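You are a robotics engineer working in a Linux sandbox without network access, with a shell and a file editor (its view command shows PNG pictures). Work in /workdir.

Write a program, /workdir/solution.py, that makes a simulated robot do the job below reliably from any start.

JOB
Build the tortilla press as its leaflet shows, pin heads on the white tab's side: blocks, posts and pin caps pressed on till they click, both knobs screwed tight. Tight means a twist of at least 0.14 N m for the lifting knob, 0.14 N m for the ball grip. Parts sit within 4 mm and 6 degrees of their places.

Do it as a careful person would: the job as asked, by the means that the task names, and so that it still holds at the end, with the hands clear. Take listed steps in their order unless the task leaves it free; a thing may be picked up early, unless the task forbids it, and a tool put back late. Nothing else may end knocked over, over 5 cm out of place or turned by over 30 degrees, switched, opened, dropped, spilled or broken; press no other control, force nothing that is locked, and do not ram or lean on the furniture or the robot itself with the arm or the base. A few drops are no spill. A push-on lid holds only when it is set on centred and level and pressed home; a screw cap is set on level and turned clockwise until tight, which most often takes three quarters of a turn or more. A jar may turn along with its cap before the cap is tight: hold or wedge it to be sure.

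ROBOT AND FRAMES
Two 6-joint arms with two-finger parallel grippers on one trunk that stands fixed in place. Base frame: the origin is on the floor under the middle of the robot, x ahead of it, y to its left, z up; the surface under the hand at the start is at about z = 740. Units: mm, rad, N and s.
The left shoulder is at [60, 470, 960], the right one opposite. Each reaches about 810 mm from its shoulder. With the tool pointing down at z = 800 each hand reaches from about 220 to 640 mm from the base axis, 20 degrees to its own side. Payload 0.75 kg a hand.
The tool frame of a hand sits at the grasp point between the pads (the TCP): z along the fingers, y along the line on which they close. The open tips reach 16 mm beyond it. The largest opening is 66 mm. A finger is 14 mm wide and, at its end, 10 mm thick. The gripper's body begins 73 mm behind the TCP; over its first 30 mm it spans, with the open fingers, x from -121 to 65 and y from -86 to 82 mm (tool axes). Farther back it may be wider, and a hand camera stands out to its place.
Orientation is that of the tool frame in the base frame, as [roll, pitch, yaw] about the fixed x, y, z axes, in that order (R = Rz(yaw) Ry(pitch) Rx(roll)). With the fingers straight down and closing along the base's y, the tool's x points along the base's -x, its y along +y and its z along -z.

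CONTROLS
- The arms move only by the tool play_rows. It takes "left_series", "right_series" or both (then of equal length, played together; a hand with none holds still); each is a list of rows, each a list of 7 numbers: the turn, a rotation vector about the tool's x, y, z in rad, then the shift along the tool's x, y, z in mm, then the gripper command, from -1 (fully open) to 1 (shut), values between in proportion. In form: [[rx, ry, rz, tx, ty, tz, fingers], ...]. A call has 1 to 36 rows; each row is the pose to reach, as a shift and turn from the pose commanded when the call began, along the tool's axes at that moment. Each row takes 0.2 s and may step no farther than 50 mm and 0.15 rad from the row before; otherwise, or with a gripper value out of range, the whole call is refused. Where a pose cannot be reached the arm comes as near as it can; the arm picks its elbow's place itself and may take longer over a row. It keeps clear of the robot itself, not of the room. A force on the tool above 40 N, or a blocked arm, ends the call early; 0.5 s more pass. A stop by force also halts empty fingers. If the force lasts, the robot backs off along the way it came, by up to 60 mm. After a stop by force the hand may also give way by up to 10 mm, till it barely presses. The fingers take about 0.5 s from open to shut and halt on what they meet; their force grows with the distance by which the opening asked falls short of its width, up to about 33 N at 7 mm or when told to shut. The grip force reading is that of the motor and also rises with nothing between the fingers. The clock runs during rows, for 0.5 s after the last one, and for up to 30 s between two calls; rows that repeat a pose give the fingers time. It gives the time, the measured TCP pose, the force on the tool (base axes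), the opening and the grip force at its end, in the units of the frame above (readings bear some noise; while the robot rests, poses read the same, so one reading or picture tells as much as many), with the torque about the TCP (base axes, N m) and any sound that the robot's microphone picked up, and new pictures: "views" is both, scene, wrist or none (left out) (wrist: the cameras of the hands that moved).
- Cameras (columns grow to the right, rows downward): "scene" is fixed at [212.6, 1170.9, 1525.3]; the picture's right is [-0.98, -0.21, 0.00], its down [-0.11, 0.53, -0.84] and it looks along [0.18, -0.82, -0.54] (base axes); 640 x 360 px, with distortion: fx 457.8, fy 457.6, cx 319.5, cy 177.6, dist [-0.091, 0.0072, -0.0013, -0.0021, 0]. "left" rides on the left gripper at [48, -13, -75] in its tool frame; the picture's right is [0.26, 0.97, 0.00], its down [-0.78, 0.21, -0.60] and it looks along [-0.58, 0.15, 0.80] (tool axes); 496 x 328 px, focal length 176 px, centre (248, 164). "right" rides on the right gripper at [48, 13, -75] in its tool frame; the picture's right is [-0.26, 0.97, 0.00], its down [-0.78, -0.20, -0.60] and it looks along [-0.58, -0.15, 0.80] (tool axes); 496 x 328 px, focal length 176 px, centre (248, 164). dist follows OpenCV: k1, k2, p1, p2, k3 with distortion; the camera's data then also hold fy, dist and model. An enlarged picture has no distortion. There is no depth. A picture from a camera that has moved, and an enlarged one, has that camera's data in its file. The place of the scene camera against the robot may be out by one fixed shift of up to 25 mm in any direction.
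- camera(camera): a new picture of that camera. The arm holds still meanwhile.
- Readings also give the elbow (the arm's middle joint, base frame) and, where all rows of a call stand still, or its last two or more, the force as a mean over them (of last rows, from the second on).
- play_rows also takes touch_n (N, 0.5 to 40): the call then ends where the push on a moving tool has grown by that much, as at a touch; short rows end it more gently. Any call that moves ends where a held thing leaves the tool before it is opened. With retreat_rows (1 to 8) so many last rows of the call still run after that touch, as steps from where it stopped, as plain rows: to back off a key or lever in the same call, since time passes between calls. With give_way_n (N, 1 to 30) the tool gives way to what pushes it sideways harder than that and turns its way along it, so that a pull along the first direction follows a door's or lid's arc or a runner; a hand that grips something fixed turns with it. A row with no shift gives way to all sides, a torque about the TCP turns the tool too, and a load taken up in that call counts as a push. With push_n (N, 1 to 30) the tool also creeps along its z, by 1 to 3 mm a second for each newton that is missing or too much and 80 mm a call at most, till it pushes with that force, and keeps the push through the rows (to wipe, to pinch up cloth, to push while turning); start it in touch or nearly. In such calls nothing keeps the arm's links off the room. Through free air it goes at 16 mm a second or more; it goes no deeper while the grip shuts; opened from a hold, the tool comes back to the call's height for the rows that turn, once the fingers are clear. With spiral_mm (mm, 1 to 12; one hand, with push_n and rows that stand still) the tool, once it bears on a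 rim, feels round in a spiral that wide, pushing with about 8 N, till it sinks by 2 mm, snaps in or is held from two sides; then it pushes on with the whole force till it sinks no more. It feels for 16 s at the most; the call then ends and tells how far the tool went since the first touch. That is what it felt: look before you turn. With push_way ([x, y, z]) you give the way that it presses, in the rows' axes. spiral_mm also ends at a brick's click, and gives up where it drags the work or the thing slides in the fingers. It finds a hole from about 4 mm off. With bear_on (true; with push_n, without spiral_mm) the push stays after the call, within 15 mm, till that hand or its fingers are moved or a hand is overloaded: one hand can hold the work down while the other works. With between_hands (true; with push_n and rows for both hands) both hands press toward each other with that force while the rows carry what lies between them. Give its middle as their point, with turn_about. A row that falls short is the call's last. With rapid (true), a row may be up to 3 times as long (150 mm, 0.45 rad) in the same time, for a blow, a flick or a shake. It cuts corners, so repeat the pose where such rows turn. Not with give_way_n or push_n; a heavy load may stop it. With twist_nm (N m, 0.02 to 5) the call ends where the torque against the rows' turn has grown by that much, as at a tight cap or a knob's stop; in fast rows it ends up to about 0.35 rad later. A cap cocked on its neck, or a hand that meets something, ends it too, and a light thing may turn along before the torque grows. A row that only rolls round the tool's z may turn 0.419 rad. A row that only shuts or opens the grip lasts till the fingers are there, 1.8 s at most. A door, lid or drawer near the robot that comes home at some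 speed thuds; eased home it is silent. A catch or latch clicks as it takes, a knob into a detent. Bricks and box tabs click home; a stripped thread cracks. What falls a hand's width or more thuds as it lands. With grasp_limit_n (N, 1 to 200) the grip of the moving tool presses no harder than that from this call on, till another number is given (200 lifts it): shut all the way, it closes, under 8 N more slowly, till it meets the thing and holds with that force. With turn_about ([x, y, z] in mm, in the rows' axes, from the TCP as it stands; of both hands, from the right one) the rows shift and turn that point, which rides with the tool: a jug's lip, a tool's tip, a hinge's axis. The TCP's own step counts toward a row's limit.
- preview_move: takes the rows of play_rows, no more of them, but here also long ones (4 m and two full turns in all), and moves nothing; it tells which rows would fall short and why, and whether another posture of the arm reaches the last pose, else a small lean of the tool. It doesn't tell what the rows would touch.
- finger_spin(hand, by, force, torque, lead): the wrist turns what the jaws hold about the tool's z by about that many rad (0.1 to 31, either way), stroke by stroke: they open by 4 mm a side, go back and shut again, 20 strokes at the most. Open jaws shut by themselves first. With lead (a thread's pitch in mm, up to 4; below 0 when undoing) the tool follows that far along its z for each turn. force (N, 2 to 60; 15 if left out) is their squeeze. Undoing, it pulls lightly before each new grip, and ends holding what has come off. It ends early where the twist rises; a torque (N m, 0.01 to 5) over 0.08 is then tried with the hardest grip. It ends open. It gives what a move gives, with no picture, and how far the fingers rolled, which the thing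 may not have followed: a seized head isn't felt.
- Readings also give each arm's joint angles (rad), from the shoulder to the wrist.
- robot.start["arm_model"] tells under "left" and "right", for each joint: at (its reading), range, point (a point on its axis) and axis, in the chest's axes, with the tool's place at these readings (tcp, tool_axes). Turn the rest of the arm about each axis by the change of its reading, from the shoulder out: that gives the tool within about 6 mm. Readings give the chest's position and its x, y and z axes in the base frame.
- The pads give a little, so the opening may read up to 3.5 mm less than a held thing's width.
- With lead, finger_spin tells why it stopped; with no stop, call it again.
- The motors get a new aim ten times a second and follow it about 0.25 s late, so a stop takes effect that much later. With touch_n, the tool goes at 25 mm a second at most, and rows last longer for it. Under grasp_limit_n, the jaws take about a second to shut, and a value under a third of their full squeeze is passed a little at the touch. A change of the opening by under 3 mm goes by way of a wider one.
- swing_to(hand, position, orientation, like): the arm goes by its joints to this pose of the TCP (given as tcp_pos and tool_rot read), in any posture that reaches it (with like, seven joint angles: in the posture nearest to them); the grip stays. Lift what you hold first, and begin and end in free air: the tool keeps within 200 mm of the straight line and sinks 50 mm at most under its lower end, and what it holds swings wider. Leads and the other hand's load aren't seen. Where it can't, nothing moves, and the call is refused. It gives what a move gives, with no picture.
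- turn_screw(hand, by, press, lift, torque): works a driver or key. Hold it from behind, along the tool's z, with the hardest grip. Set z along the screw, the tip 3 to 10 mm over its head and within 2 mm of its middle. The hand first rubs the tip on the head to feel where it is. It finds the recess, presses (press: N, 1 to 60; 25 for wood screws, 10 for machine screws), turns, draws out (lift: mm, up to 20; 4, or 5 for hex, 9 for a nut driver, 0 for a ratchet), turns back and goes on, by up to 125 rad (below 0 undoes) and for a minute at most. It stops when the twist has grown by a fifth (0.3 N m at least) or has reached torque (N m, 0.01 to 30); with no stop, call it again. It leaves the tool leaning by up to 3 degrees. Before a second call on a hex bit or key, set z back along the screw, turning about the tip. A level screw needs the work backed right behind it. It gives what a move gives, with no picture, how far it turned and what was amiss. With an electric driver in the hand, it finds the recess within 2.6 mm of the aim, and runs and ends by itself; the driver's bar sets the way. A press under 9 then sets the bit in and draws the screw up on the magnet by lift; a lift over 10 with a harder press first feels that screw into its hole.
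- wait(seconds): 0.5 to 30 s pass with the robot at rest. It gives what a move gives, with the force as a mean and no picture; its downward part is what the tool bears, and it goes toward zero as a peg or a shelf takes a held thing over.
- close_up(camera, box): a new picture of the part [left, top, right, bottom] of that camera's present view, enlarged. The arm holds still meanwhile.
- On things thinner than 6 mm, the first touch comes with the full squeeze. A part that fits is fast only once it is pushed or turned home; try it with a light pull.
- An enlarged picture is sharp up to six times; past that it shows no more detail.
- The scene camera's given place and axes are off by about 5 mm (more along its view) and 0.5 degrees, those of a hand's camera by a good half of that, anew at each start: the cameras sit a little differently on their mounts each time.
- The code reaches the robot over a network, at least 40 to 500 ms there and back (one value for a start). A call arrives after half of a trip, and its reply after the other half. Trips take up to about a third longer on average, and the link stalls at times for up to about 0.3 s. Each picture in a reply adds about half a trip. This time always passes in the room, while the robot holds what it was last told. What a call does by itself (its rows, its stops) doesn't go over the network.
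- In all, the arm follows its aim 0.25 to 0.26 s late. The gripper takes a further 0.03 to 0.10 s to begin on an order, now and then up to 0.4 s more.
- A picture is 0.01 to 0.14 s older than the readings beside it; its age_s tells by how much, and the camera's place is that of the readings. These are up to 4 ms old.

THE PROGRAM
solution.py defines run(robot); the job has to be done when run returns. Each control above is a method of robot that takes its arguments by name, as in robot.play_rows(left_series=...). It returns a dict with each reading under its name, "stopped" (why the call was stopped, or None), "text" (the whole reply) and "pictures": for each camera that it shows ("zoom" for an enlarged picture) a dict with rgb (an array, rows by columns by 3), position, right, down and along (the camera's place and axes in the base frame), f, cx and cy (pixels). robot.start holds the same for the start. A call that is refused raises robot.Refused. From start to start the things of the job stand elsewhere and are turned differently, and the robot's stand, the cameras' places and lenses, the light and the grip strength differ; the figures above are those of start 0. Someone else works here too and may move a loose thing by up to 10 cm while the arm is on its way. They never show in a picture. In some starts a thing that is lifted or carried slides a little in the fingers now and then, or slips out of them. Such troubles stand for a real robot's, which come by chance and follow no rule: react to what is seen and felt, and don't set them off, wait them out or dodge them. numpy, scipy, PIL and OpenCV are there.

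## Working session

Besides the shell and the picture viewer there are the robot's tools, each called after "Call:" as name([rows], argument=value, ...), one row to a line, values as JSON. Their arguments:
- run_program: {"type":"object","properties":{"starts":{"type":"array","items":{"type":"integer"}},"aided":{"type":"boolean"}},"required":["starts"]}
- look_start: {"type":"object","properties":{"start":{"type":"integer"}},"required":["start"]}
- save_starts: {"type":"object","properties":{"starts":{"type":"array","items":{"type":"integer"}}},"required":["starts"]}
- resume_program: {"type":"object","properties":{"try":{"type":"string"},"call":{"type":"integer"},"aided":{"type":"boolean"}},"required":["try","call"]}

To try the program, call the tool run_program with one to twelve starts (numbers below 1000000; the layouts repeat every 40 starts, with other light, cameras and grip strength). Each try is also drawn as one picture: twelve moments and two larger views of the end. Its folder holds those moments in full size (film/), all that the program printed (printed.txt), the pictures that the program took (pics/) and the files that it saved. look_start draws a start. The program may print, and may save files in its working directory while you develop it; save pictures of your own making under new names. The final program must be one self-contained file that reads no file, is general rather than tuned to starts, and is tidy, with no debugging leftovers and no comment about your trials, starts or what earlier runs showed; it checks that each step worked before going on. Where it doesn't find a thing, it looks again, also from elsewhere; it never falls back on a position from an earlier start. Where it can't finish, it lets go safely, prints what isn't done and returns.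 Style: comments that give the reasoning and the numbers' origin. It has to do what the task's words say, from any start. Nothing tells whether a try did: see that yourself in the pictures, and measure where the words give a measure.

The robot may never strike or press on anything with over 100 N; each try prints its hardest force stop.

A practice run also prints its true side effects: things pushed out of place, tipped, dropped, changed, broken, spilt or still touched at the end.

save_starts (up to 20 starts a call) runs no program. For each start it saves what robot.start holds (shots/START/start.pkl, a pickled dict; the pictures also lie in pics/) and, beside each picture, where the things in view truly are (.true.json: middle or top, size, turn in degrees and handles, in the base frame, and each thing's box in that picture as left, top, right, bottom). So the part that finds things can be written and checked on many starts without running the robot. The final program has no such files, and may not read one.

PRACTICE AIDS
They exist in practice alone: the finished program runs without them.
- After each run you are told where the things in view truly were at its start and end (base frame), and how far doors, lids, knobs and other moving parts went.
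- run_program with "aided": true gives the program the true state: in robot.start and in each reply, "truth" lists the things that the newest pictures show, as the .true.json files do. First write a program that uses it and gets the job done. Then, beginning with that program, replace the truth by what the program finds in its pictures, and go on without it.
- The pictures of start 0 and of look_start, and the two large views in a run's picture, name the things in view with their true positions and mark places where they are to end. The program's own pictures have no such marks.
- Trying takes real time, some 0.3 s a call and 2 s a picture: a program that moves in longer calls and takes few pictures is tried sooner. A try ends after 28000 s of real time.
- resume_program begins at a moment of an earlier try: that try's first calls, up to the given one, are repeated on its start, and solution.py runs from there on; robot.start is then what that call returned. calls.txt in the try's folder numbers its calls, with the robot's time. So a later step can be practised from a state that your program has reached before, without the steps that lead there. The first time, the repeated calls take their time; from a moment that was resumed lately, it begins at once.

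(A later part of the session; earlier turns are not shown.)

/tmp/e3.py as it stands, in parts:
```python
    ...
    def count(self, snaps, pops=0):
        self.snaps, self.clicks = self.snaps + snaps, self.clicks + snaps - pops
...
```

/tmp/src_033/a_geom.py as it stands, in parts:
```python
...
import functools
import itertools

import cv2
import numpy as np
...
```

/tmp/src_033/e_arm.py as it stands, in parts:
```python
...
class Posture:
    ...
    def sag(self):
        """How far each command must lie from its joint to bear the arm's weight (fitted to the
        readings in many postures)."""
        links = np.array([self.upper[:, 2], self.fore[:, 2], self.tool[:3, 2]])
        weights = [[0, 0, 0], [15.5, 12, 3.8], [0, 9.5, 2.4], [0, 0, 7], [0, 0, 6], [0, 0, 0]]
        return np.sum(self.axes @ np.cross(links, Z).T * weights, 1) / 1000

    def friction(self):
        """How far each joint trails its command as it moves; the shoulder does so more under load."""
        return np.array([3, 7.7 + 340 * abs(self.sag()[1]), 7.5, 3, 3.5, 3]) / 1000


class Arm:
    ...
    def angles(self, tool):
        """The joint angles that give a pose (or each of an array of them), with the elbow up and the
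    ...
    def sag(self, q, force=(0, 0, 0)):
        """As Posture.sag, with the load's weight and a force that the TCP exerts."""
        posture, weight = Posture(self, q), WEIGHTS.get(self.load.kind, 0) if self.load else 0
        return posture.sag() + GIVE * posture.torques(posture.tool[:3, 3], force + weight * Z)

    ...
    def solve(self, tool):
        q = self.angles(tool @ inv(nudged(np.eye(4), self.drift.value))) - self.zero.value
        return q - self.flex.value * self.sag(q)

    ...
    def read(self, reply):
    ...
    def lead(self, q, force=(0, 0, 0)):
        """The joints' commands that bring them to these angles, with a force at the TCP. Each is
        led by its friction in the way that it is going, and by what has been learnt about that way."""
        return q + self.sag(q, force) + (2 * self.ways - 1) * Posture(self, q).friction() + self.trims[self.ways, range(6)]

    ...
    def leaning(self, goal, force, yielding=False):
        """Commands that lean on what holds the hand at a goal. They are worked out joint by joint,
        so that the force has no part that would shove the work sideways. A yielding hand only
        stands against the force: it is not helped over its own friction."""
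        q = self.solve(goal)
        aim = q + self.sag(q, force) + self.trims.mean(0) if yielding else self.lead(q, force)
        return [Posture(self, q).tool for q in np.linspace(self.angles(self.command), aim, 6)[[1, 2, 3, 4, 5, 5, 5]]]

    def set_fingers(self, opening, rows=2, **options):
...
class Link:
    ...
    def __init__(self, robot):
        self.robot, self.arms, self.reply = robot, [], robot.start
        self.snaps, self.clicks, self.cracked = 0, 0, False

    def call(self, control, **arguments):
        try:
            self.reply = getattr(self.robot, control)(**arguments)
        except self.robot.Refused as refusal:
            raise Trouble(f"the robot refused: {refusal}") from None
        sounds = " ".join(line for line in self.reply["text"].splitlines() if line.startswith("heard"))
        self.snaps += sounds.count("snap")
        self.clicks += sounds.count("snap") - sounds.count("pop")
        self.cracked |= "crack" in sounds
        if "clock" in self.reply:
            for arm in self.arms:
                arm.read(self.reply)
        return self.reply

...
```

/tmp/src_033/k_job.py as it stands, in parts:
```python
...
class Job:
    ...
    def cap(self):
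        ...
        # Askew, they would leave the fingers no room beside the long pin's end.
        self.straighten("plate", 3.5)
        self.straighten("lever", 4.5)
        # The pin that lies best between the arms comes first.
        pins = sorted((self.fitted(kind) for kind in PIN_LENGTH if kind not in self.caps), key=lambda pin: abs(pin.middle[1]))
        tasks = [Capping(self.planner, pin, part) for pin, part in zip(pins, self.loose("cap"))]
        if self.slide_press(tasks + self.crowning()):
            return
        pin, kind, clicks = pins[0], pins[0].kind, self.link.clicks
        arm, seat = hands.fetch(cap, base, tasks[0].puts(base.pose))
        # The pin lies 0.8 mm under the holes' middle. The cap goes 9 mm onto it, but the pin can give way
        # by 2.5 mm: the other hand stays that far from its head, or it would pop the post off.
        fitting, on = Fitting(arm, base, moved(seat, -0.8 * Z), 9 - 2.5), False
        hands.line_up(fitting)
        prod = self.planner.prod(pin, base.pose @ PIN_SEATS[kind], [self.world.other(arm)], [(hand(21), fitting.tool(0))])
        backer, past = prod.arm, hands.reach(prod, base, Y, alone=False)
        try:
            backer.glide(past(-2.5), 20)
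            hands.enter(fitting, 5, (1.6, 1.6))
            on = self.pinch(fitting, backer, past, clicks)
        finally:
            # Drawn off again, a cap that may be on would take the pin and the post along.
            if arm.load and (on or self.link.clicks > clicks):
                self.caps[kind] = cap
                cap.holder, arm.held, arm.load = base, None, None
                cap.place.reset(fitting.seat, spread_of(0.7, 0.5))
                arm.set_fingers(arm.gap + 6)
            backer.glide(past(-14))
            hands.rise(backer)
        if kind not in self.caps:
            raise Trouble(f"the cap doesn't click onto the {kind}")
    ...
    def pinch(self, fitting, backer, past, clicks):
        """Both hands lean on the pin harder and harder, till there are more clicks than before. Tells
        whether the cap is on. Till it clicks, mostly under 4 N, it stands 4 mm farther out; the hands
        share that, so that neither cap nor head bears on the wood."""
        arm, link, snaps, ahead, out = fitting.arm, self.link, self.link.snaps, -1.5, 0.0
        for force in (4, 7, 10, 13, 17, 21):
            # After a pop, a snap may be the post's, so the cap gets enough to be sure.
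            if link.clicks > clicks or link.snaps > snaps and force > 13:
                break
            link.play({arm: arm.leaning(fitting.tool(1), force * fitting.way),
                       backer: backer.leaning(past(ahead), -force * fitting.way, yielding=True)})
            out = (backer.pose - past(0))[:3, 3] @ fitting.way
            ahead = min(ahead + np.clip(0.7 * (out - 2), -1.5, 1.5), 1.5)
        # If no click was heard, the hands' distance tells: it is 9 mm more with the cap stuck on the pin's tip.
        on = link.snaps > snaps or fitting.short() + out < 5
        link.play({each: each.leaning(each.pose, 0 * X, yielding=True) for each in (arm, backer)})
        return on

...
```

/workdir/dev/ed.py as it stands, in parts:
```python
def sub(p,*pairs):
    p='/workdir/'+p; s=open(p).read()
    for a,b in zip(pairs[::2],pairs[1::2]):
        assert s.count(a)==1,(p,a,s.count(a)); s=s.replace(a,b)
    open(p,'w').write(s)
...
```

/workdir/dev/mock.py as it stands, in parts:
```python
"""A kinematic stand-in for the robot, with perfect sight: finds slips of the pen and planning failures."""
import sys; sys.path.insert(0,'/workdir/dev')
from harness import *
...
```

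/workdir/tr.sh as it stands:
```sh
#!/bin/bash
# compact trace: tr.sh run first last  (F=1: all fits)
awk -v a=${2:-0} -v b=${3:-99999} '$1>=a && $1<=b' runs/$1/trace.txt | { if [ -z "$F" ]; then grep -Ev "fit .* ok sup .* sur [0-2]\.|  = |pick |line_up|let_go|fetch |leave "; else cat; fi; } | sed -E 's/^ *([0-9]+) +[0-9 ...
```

```bash
cd /workdir; for p in "17 590 610" "19 648 665" "1 655 672" "12 680 698" "7 635 652"; do set -- $p; echo "== $1"; W=260 ./tr.sh 033_start$1 $2 $3 | grep 'both\|heard\|glide\|pinch\|close_in'; done
```

```text
== 17
591 close_in left [535.4 183.5 824.6] None 1.4/-1.0/0.1 [0.5 0.8 1.4] F [16.5 -8 -2.2]
596 close_in right [470.8 78.2 823.7] None 0.7/0.7/0.4 [0.9 0.3 0.2] F [-6 -9.4 2]
598 close_in right [471.2 79 823.7] None 0.8/0.8/0.3 [0.7 0.6 -0.8] F [-8.7 -11.6 2.1]
599 glide right [475.6 86.3 823.7] left [-0.4 -0.9 -2.2] F [-10.2 -12.8 2.1] 
600 close_in left [532.2 178.8 824.6] None 0.4/0.7/0.3 [-0.3 -0.6 -0.4] F [8 -3.6 -2.6]
601 glide left [528.1 171.9 824.6] left [1.4 -0.1 -0.3] F [15.5 -8.3 -3.5] miss [-1.3 -0.3 0.8] turn [-0.1 0.1 -0.2]
603 pinch Fitting right function 4
604 > play_rows {} heard: snap,pop
604 both [('left',array([10.19,-1.64,-4.3]),array([525.2,170 ,824.7])),('right',array([-1.31,-1.31,-0.3]),array([478 ,90.7,830.2]))] miss [-1.4 -0.4 -1.8] turn [-0.2 -0.3 -0.2]
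605 > play_rows {} heard: pop
605 both [('left',array([11.7 ,0.43,-3.81]),array([524 ,167.5,825.4])),('right',array([1.1 ,-0.04,-0.3]),array([479.9,92.4,835.2]))] miss [-1.1 -1.1 -4.6] turn [-0.3 -0 -0.2]
606 both [('left',array([18.04,-0.64,-2.97]),array([523.4,167 ,825.8])),('right',array([1.57,-0.25,-2.07]),array([479.8,92.3,835.3]))] miss [-1.4 -1.6 -5.3] turn [-0.5 -0.1 -0.1]
607 both [('left',array([12.11,6.05,-1.93]),array([520.2,163.2,828.9])),('right',array([6.82,7.11,-3.56]),array([479.5,93.4,837.3]))] miss [-2.4 -4.7 -10.3] turn [-0.6 0.5 -0]
608 both [('left',array([4.62,-1.99,-0.03]),array([521.1,164.7,828.7])),('right',array([-5.94,-8.16,-0.63]),array([480.3,93.7,839.3]))] miss [-2.3 -4.5 -8.6] turn [-0.6 0.5 -0.2]
610 glide right [469.7 76.5 823.7] left [-0 -3.1 -2.1] F [8.5 11.5 -5.8] 
== 19
652 close_in right [436.2 -3.4 824.7] None 1.2/0.6/0.2 [-0.1 0.9 -0.9] F [-6.3 -7.8 2.2]
654 close_in right [436.8 -2.9 824.7] None 1.2/0.2/0.5 [0.1 0.1 -1.2] F [-3.9 -3.9 2]
655 glide right [442.7 3.2 824.7] left [0 0 1.3] F [-6.2 -7.9 1.5] 
656 close_in left [516.3 82.6 822.1] None 0.7/0.0/0.2 [-0.4 0.4 0.5] F [13.1 -9.4 -3.2]
657 glide left [510.7 76.9 822.1] left [-0.6 -1.7 -0] F [8.6 -7.5 -4] miss [-0.8 -0.2 3.1] turn [0 0.1 0]
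659 pinch Fitting right function 4
660 > play_rows {} heard: snap,pop
660 both [('left',array([17.41,-8.37,-4]),array([508.6,76.4,822.2])),('right',array([-6.71,-7.85,-1.96]),array([443.9,4.9,825.2]))] miss [-1.1 -0.4 -0.2] turn [-0.3 -0.5 0.1]
661 > play_rows {} heard: pop
661 both [('left',array([14.37,-0.54,-3.59]),array([509.2,79 ,822.6])),('right',array([-0.19,1.16,-1.6]),array([444.6,7.5,827]))] miss [-2.4 -1.1 2] turn [-0.1 -0.4 0.2]
662 both [('left',array([18.1,-1.4,-4.5]),array([509.1,79.5,823.1])),('right',array([-5.4,-5.5,-3.3]),array([444.7,7.8,827.3]))] miss [-2.6 -1.6 2.4] turn [0 -0.5 0.3]
663 both [('left',array([7.7,6.5,-4.8]),array([508.9,79.8,823.3])),('right',array([0.3,-0.3,-2.9]),array([445.3,7.5,827.6]))] miss [-3 -1.9 2.5] turn [-0 -0.3 0.3]
664 both [('left',array([-4.08,-1.61,-2.56]),array([510.2,83.4,823.8])),('right',array([-3.06,-3.91,0.09]),array([444 ,5.7,826.8]))] miss [-4.3 -2.8 5.9] turn [-0 -0.7 0.4]
== 1
655 glide left [484.2 61.5 825.2] left [-6.3 -5.3 -1] F [15.7 -9.2 -2.7] miss [0.8 -0.5 9.8] turn [0.2 -0.6 -0.1]
656 glide left [483.4 60.9 825.2] left [-6.7 -6.1 -0.6] F [15.3 -8.9 -2.7] miss [0.3 -0.2 9.6] turn [0.3 -0.8 -0.1]
659 glide left [491.5 67.9 825.2] left [1.4 0.2 -3.4] F [-3.7 3.7 -2.8] miss [0.7 -2.9 10.4] turn [0.3 0.2 -0.1]
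663 close_in left [490.1 66.6 824.9] None 1.5/-1.1/0.3 0.3/0.2/0.2 [-0 -0.2 -0.3] F [10.8 -8.8 -3.3]
664 glide left [483.9 61.5 824.9] left [-4.4 -3.9 -1] F [14.4 -9.9 -4] miss [0.6 -0.1 7.3] turn [-0 -0.4 0]
665 glide left [483.2 60.9 824.9] left [-1.4 -0.9 -0.7] F [14.2 -9.8 -3.5] miss [1 0.4 2.2] turn [0.1 -0.5 -0.2]
667 pinch Fitting right function 4
668 > play_rows {} heard: snap
668 both [('left',array([5.04,1.25,-6.66]),array([482.3,62.6,825.2])),('right',array([-4.45,-3.42,-1.43]),array([409.5,1.1,822.7]))] miss [-1.4 0.3 0.7] turn [-0.1 -0.3 0.1]
669 > play_rows {} heard: pop
669 both [('left',array([5.65,-3.8 ,-1.87]),array([483.1,63.5,824.9])),('right',array([-3.69,-7.13,0.39]),array([410 ,1.2,823.6]))] miss [-1.7 0.6 1.9] turn [-0.1 -0.4 0.1]
671 glide right [399.5 -7.7 823.7] left [-1.7 -0.2 -0.8] F [5.4 10.2 -5.4] 
672 glide right [401.2 -7.5 874.4] left [-1.1 -0.8 0.7] F [1.5 1.2 -4.8] 
== 12
680 close_in left [509.8 66.9 822.1] None 3.0/0.5/0.5 1.4/0.6/0.2 0.6/0.8/0.2 [-0.7 -0.4 -0.5] F [15.1 -10.5 -3.2]
681 glide left [503.5 62 822.1] left [-5.6 -5.3 -1.1] F [16.3 -9.7 -2.5] miss [-0.2 -1.2 9.2] turn [0.2 -0.8 -0.3]
682 glide left [502.8 61.3 822.1] left [-6 -6.2 -1.2] F [15.6 -10 -3.1] miss [-0.5 -1.3 9.2] turn [0.5 -1.1 -0.4]
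685 glide left [511.5 68.2 822.2] left [1.2 1.9 -1.3] F [-12 9.4 0.8] miss [1.1 -1 9.4] turn [0.2 -0 -0.1]
689 close_in left [510.2 67 821.8] None 1.7/-0.1/0.3 0.9/-0.0/0.3 [0.3 -0.3 0.8] F [13.5 -10.3 -3.3]
690 glide left [503.9 62 821.8] left [-0.2 0.2 0.4] F [15.5 -10.8 -3.9] miss [0.1 0.9 1.6] turn [0 0.2 0.2]
692 pinch Fitting right function 4
693 > play_rows {} heard: snap
693 both [('left',array([6.56,-0.11,-5.02]),array([502.2,62.1,821.2])),('right',array([-6.96,-7.35,-1.73]),array([428.1,0.5,823.8]))] miss [-1.2 0.6 0] turn [-0.4 -0.5 0.2]
694 > play_rows {} heard: pop
694 both [('left',array([5.47,-3.83,-1.03]),array([502.7,62.1,821.5])),('right',array([-3.43,-5.31,-0.7]),array([428.3,0.6,824.5]))] miss [-0.8 0.4 0.5] turn [-0.2 -0.4 0]
696 glide right [418.7 -8 824.5] left [-3.2 1.4 0.5] F [7.6 11.6 -4.6] 
697 glide right [421.9 -9.3 874] left [-0.7 -0.2 0.6] F [0 -0.1 -6.7] 
698 glide left [502.6 62.2 871.4] left [-0.2 0.6 -0.6] F [0.7 -0.6 -5.1] 
== 7
635 close_in right [435.8 -2.7 824.5] None 0.8/-0.2/0.5 [0.1 -0.4 -0.7] F [-7.2 -8.8 2]
637 close_in right [436.5 -2 824.5] None 0.5/0.6/0.3 [0.5 0.3 -0.5] F [-8.6 -8.9 0.9]
638 glide right [442.3 4.2 824.5] left [0.5 -0.3 0.3] F [-9.2 -9 0] 
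642 close_in left [512.1 88.6 824.4] None 1.6/-0.6/0.1 2.4/0.0/0.2 3.1/0.5/0.2 0.9/1.1/0.1 [-1.1 -0.4 0.7] F [12.7 -6.4 -3.6]
643 glide left [506.7 82.8 824.4] left [-0.6 -1 -0.5] F [12.3 -7.9 -3.7] miss [-0.1 -0.5 2.6] turn [-0.1 0 -0.1]
645 pinch Fitting right function 4
646 > play_rows {} heard: snap
646 both [('left',array([1.49,3.4 ,-4.99]),array([503.4,79.7,826.2])),('right',array([-9.37,-9.03,-2.42]),array([443.8,6.3,825.9]))] miss [-0 -1.9 -3.3] turn [-0.3 -0.1 0]
647 both [('left',array([-5.86,3.68,-3.11]),array([504.1,80.4,825.7])),('right',array([-1.97,-2.31,-1.92]),array([444 ,6.3,826]))] miss [-0.1 -1.4 -2.3] turn [-0.1 -0.2 0.2]
649 glide right [435 -4.5 824.5] left [0.6 -1.7 -1.5] F [10.8 9.7 -4.2] 
650 glide right [434.4 -2.8 876] left [-0.9 -0.1 -0] F [0.8 0 -5.8] 
651 glide left [504.1 80.7 875.2] left [-0.1 2.3 -1.2] F [4.4 -2.9 -4.2] 
```

```bash
cd /workdir; for r in 032_start{6,7,9,10,13,15,16,4} 031_start{1,6,7,9,10,11,13}; do echo "== $r"; awk '/#### step cap/{c++} c>=1 && /#### step knob/{exit} c>=1' runs/$r/trace.txt | grep -B1 -A2 'heard' | grep 'both\|heard\|glide' | sed -E 's/^ *([0-9]+) +[0-9.]+ +/\1 /; s/array//g; s/ +/ /g; s/\[ /[/g; s/ turn .*//; s/\]z\[[^]]*\]/]/g' | cut -c1-170 | head -9; done 2>/dev/null | head -120
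```

```text
== 032_start6
748 > play_rows {} heard: pop
752 > play_rows {} heard: snap, snap, pop
752 both [('left', ([18.86, -5.61, -2.68]), ([529.9, 156.2, 825.2])), ('right', ([5.79, 11.94, -1.76]), ([473.8, 78.7, 823.4]))] miss [-0.9 0.6 2.5]
753 > play_rows {} heard: pop
753 both [('left', ([13.34, -7.41, 1.07]), ([530.4, 157. , 823.7])), ('right', ([3.38, 6.43, -2.76]), ([473.6, 78.6, 822.6]))] miss [-0.8 2.1 3.4]
769 glide left [496.6 108.8 842.9] left [-0.6 0.9 -2.2] F [0.2 -1.1 4.5] 
770 > play_rows {} heard: snap
770 glide left [496.6 108.8 840.4] left [-0.7 1.2 -4.6] F [-0.4 -0.2 7.7] 
771 glide left [497.3 107.7 895. ] left [-0.5 -1.3 2. ] F [1.4 -0.6 -5.2] 
== 032_start7
717 > play_rows {} heard: pop
717 glide right [403. 0.7 823.7] left [1.3 -1.3 -1.7] F [-7.1 -11.8 3.3] 
732 > play_rows {} heard: snap
732 glide left [494.8 59. 824.9] left [1. 1. -0.8] F [-5.3 4.2 1.5] miss [0.6 -0.8 12.5]
928 > play_rows {} heard: snap
928 both [('left', ([12.02, -3.03, -4.14]), ([396.6, 212.3, 784. ])), ('right', ([-0.75, 5.31, -2.22]), ([298.7, 146.7, 786.3]))] miss [-1.4 1.2 0.6]
929 both [('left', ([1.82, -1.14, -1.85]), ([396.6, 212.1, 784.2])), ('right', ([1.16, 4.67, -2.55]), ([298. , 146.5, 785.9]))] miss [-1.3 1. 0.5]
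== 032_start9
637 > play_rows {} heard: pop
637 glide right [477.5 74.6 823.9] left [-0.1 -0.4 -1.2] F [-8.8 -15.3 3. ] 
643 > play_rows {} heard: snap
643 both [('left', ([14.21, -3.61, -3.99]), ([535.1, 153.5, 824.3])), ('right', ([1.45, 5.07, -1.67]), ([478.3, 75.6, 824.7]))] miss [-0.2 -0.2 1.3]
660 > play_rows {} heard: snap
660 glide left [499.9 105.8 843.1] left [-0.5 0.3 -2.6] F [-0.6 0.1 6.9] 
661 glide left [500.3 105.4 895.7] left [-1.2 -0.3 -1.2] F [2.6 -2.6 -4.7] 
741 both [('left', ([5.33, 1.85, -6.21]), ([388. , 269.1, 781.9])), ('right', ([3.83, 14.09, -6.71]), ([322.4, 167.1, 779.9]))] miss [-2.5 -0.2 -0.9]
742 > play_rows {} heard: pop
== 032_start10
755 > play_rows {} heard: pop
755 glide right [499.2 67.5 823.6] left [1.3 0. 2.5] F [-10.9 -11.8 1.6] 
788 > play_rows {} heard: snap
788 both [('left', ([11. , -1.51, -3.81]), ([554.7, 147.7, 826.9])), ('right', ([3.65, 4.08, -3.55]), ([497.7, 68.1, 819.1]))] miss [0. -0.4 1.7]
806 > play_rows {} heard: snap
806 glide left [519.5 99. 840.2] left [-1.1 -0.1 -4. ] F [5.6 -4.1 10.9] 
807 glide left [520.6 99.1 894.1] left [-0. -1.1 -1.5] F [2.1 -0.8 -4.1] 
877 > play_rows {} heard: snap
877 both [('left', ([11.52, -0.97, -3.63]), ([416.7, 263.9, 782.7])), ('right', ([1.61, 8.17, -5.03]), ([342.7, 169.6, 781. ]))] miss [0.2 0.7 0.4]
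== 032_start13
741 > play_rows {} heard: snap, pop, pop
741 both [('left', ([12.44, -10.93, -3.43]), ([358.1, 95.3, 826.3])), ('right', ([-4.67, -3.7 , -0.7 ]), ([273.8, 123.1, 826.5]))] miss [1.7 1.1 -2.5]
758 > play_rows {} heard: snap
758 glide left [301.5 116.4 841.7] left [-0.1 0.4 -1.3] F [0.6 0.3 8.4] 
759 glide left [301.6 116. 893. ] left [1.3 0.5 -0.6] F [0.4 -0.2 -4.4] 
770 > play_rows {} heard: snap
770 glide left [336.4 101. 841.6] left [0.3 0.7 -1.6] F [1.4 -1.2 8.1] 
771 glide left [336.1 100.3 893.2] left [1.5 0. -0.6] F [-0.2 0.1 -4.8] 
789 > play_rows {} heard: pop, pop
== 032_start15
619 > play_rows {} heard: snap
619 both [('left', ([11.19, -7.7 , -6.51]), ([378.5, 50. , 786.6])), ('right', ([-0.96, 6.94, -1.24]), ([269.9, 64.3, 784.3]))] miss [-1. 0.3 -1.4]
668 > play_rows {} heard: snap
668 both [('right', ([11.14, 4.89, -3.4 ]), ([337.7, -135.3, 823. ])), ('left', ([-1.3 , -7.55, -2.03]), ([243.5, -115.2, 824.6]))] miss [0.7 -0. -0.6]
669 both [('right', ([0.81, 0.47, -1.83]), ([337.9, -135.4, 823.4])), ('left', ([1.51, -4.57, -1.21]), ([242.6, -115.4, 824.4]))] miss [0.8 -0.4 -0.4]
== 032_start16
570 > play_rows {} heard: snap
570 both [('left', ([16.77, -7.41, -2.87]), ([435.8, 127.9, 826.1])), ('right', ([-1.03, 8.58, -2.59]), ([338.7, 123.1, 823.1]))] miss [0.6 -0.5 -1.6]
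686 > play_rows {} heard: snap
686 both [('left', ([13.11, -5.24, -4.02]), ([403.6, 185. , 783.9])), ('right', ([-0.94, 6.49, -2.42]), ([290. , 156.1, 785.2]))] miss [-1.1 -0.1 -0.3]
== 032_start4
794 > play_rows {} heard: pop
794 glide left [445.7 101.8 822.6] left [-1.1 -0.7 -1. ] F [12.2 -9.3 -3. ] 
815 > play_rows {} heard: snap
815 glide left [418.4 108.5 841.4] left [0.9 -0.2 -2.1] F [-4. 2. 7.4] 
816 glide left [417.5 108.8 893.5] left [-0.8 -0.4 -1.3] F [4.8 -4.6 -2.8] 
954 > play_rows {} heard: pop
954 both [('right', ([-7.62, -0.72, 2.04]), ([299.4, -53.3, 787.6])), ('left', ([9.95, -10.06, 1.37]), ([393.4, -83.7, 789. ]))] miss [0.1 -0.1 -3.6]
955 > play_rows {} heard: pop
955 both [('right', ([-10.6 , 0.86, 2.87]), ([299.5, -53. , 788.1])), ('left', ([15.73, -14.76, 0.22]), ([392.6, -82.7, 789.5]))] miss [0.5 -0.5 -3.6]
== 031_start1
== 031_start6
782 > play_rows {} heard: pop
789 > play_rows {} heard: snap
789 both [('left', ([18.05, -9.18, -3.85]), ([499.8, 57.3, 826.9])), ('right', ([-1.77, 3.23, -2.52]), ([424.8, -0.5, 824.4]))] miss [-1.2 -1.5 1.1]
791 > play_rows {} heard: snap
858 > play_rows {} heard: snap
858 both [('left', ([11.36, -2.84, -4.62]), ([397.6, 206. , 786.9])), ('right', ([2.81, 12.72, -3.32]), ([307.4, 130.3, 785.6]))] miss [-0.3 0.8 0.5]
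== 031_start7
== 031_start9
== 031_start10
667 > play_rows {} heard: pop
667 glide right [504. 28.7 823.7] left [1.8 1.2 1.8] F [-9.2 -12.1 2.7] 
672 > play_rows {} heard: snap, pop
672 both [('left', ([12.42, -2.62, -3.85]), ([564.7, 108.4, 821. ])), ('right', ([2.08, 3.95, -2.76]), ([503.9, 29. , 822.6]))] miss [-0.9 0.2 3. ]
690 > play_rows {} heard: snap
690 glide left [524.7 56.4 841. ] left [-0.2 0.8 -2.9] F [2.9 -3.5 6.3] 
691 glide left [525. 55.6 893.9] left [1.1 -0.2 2.5] F [1.2 -1.5 -6.1] 
703 > play_rows {} heard: snap
703 glide left [546.9 87. 840.9] left [-0.2 -0.1 -3.1] F [-5.8 5.6 7.4] 
== 031_start11
619 > play_rows {} heard: pop
623 > play_rows {} heard: snap
623 both [('left', ([14.78, -7.53, -3.19]), ([473.5, 42.3, 825.5])), ('right', ([-3.76, -0.87, -2.09]), ([391.5, -10.5, 822.9]))] miss [-1.3 -0.5 0.7]
640 glide left [423.1 6.4 842.6] left [0.1 0.3 -1.5] F [-0.5 1.2 4.5] 
641 > play_rows {} heard: snap
641 glide left [423.1 6.4 840.1] left [-0.3 0.9 -4. ] F [-6.5 9.3 4.9] 
642 glide left [423.4 5.5 894.1] left [0.2 0. -2.4] F [-0.4 0. -5.2] 
700 > play_rows {} heard: snap
700 both [('left', ([11.09, -2.47, -4.67]), ([383.2, 199.2, 786.1])), ('right', ([1.02, 10.3 , -1.58]), ([287.4, 132.8, 786.1]))] miss [-0.8 0.7 0.1]
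== 031_start13
955 > play_rows {} heard: pop
968 > play_rows {} heard: snap, snap
968 both [('left', ([13.63, -5.79, -2.96]), ([496.2, 70.7, 822.9])), ('right', ([-0.16, 6.02, -1.14]), ([419.9, 8. , 821.9]))] miss [-0.2 0.1 0.7]
969 > play_rows {} heard: pop
969 both [('left', ([-7.21, 6.8 , -2.92]), ([496.7, 72. , 824.1])), ('right', ([-0.66, -1.7 , -0.06]), ([420.2, 7.8, 822.4]))] miss [-0.6 -1.2 2. ]
985 glide left [450. 31.6 843.1] left [0.4 0.6 -0.9] F [-4.2 2.3 2.8] 
986 > play_rows {} heard: snap
986 glide left [450. 31.6 840.6] left [-0.1 1.2 -3.3] F [5. -3.3 9.8] 
987 glide left [450.1 30.3 893.8] left [-0.2 0.3 1. ] F [1.1 -0.7 -4.7] 
```

```bash
cd /workdir; cat runs/*/trace.txt | grep -o 'heard: [a-z, ]*' | sort | uniq -c | sort -rn; W=260 ./tr.sh 033_start19 812 826 | cut -c1-200
```

```text
    247 heard: snap
     35 heard: pop
     17 heard: snap 
     15 heard: pop 
      7 heard: pop, pop
      4 heard: pop, pop, pop
      3 heard: snap, pop
      3 heard: pop, pop 
      1 heard: thud 
      1 heard: thud
      1 heard: snap, snap, pop
      1 heard: snap, snap
      1 heard: snap, pop, pop
      1 heard: pop, thud
      1 heard: pop, pop, pop 
812 glide left [337.2 183.7 904.9] left [0 -0.3 0.1] F [1.6 -0.7 -5] 
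812 screw ball17
812 stroke ball17
812 travel left [337 183.6 913.5]
817 close_in left [337.4 183.7 886.4] None 1.7/-1.3/0.1 [-0.8 1.5 1.3] F [0 0.9 3.3]
819 close_in left [337.4 183.6 886.4] None 1.1/0.7/0.1 [1 0.2 -0.7] F [1.1 -0.6 3.4]
820 glide left [337.4 183.6 859.4] left [0.2 0.7 0] F [1.9 -1 3.9] 
821 roll q6 2.572 cmd 2.573 twist 0.0 gap 38.7 z 857.2 F [1.4 -1.8 1.4]
822 truth lever [405,113,818] -45.0 0 [802,834]
822 truth short pin [478,39,811] 135.0 90 [801,822]
822 truth post [466,26,795] -45.0 1 [762,828]
822 truth post [493,53,795] -45.0 1 [762,828]
822 truth cap [503,64,811] 135.0 90 [801,822]
822 truth ball [337,182,845] -65.0 0 [826,865]
822 > play_rows {'grasp_limit_n': 8.0} heard: pop,pop
822 roll q6 1.527 cmd 1.525 twist 0.03 gap 29.6 z 856.5 F [-0.7 1.3 0.7]
823 truth lever [406,112,818] -45.0 0 [802,834]
823 truth short pin [478,38,811] 135.0 90 [801,822]
823 truth cap [504,64,811] 135.0 90 [800,822]
823 truth ball [337,181,845] -65.0 0 [826,865]
823 roll q6 2.573 cmd 2.572 twist 0.01 gap 39.4 z 856.5 F [-0.1 1.9 0.3]
824 truth lever [405,113,818] -45.0 1 [802,835]
824 truth short pin [477,39,812] 135.0 90 [801,822]
824 truth cap [503,65,812] 135.0 90 [801,822]
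824 truth ball [336,182,846] -120.0 1 [826,866]
824 roll q6 1.523 cmd 1.526 twist -0.02 gap 29.3 z 857.1 F [-4.1 4.8 0.6]
825 roll q6 2.565 cmd 2.573 twist -0.03 gap 39.4 z 857.3 F [-3.5 2.9 -1.1]
826 truth lever [406,112,818] -45.0 1 [802,835]
826 truth ball [337,181,846] -178.0 1 [826,866]
826 roll q6 1.533 cmd 1.524 twist 0.06 gap 29.3 z 858.7 F [-4.7 5.5 0.4]
```

```bash
cd /workdir; cat > /tmp/e2.py <<'E'
import sys; sys.path.insert(0,'/workdir/dev')
from ed import *
sub('src/e_arm.py','''        so that the force has no part that would shove the work sideways. A yielding hand only
        stands against the force: it is not helped over its own friction."""
        q = self.solve(goal)
        aim = q + self.sag(q, force) + self.trims.mean(0) if yielding else self.lead(q, force)
        return [Posture(self, q).tool for q in np.linspace(self.angles(self.command), aim, 6)[[1, 2, 3, 4, 5, 5, 5]]]
''','''        so that the force has no part that would shove the work sideways. A yielding hand only
        stands against the force: it is not helped over its own friction, and goes by the force read."""
        q, now = self.solve(goal), self.angles(self.command)
        aim = q + self.sag(q, force) + now - self.angles(self.felt_command) if yielding else self.lead(q, force)
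        return [Posture(self, q).tool for q in np.linspace(now, aim, 6)[[1, 2, 3, 4, 5, 5, 5]]]
''','''        self.snaps, self.clicks, self.cracked = 0, 0, False
''','''        # All snaps; snaps less pops, and the most that this has come to; whether a thread has cracked.
        self.snaps, self.clicks, self.most, self.cracked = 0, 0, 0, False
''','''        self.snaps += sounds.count("snap")
        self.clicks += sounds.count("snap") - sounds.count("pop")
''','''        for sound in re.findall("snap|pop", sounds):
            self.snaps += sound == "snap"
            self.clicks += 1 if sound == "snap" else -1
            self.most = max(self.most, self.clicks)
''')
sub('src/a_geom.py','import itertools\n','import itertools\nimport re\n')
sub('src/k_job.py','''        pin, kind, clicks = pins[0], pins[0].kind, self.link.clicks
''','''        pin, kind = pins[0], pins[0].kind
        clicks = self.link.most = self.link.clicks
''','''(on or self.link.clicks > clicks)''','''(on or self.link.most > clicks)''',
'''        for force in (4, 7, 10, 13, 17, 21):
            # After a pop, a snap may be the post's, so the cap gets enough to be sure.
            if link.clicks > clicks or link.snaps > snaps and force > 13:
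''','''        for force in (2, 3, 4, 6, 9, 13, 17, 21):
            # After a pop, a snap may be the post's, so the cap gets enough to be sure.
            if link.most > clicks or link.snaps > snaps and force > 13:
''')
E
python3 /tmp/e2.py; grep -n "def pinch" -A22 src/k_job.py; (python3 dev/mock.py 4 13 2>&1 | tail -8)
```

```text
470:    def pinch(self, fitting, backer, past, clicks):
471-        """Both hands lean on the pin harder and harder, till there are more clicks than before. Tells
472-        whether the cap is on. Till it clicks, mostly under 4 N, it stands 4 mm farther out; the hands
473-        share that, so that neither cap nor head bears on the wood."""
474-        arm, link, snaps, ahead, out = fitting.arm, self.link, self.link.snaps, -1.5, 0.0
475-        for force in (2, 3, 4, 6, 9, 13, 17, 21):
476-            # After a pop, a snap may be the post's, so the cap gets enough to be sure.
477-            if link.most > clicks or link.snaps > snaps and force > 13:
478-                break
479-            link.play({arm: arm.leaning(fitting.tool(1), force * fitting.way),
480-                       backer: backer.leaning(past(ahead), -force * fitting.way, yielding=True)})
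481-            out = (backer.pose - past(0))[:3, 3] @ fitting.way
482-            ahead = min(ahead + np.clip(0.7 * (out - 2), -1.5, 1.5), 1.5)
483-        # If no click was heard, the hands' distance tells: it is 9 mm more with the cap stuck on the pin's tip.
484-        on = link.snaps > snaps or fitting.short() + out < 5
485-        link.play({each: each.leaning(each.pose, 0 * X, yielding=True) for each in (arm, backer)})
486-        return on
487-
488-    def finish(self):
489-        """Plate and lever can swing by some degrees on their pins. The lever lies on the plate, so
490-        it is set straight last."""
491-        for kind in HINGED:
492-            self.review()
corner [ 233. -245.] base [428. 129.]
The tortilla press is built.
4 496 1085 cpu 46
corner [ 281. -206.] base [379. 157.]
The tortilla press is built.
13 491 1061 cpu 41
```

```bash
cd /workdir; rm -rf /tmp/src_034; cp -r src /tmp/src_034; df -h /workdir | tail -1
```

```text
/dev/vda        252G  5.6G   76G   7% /
```

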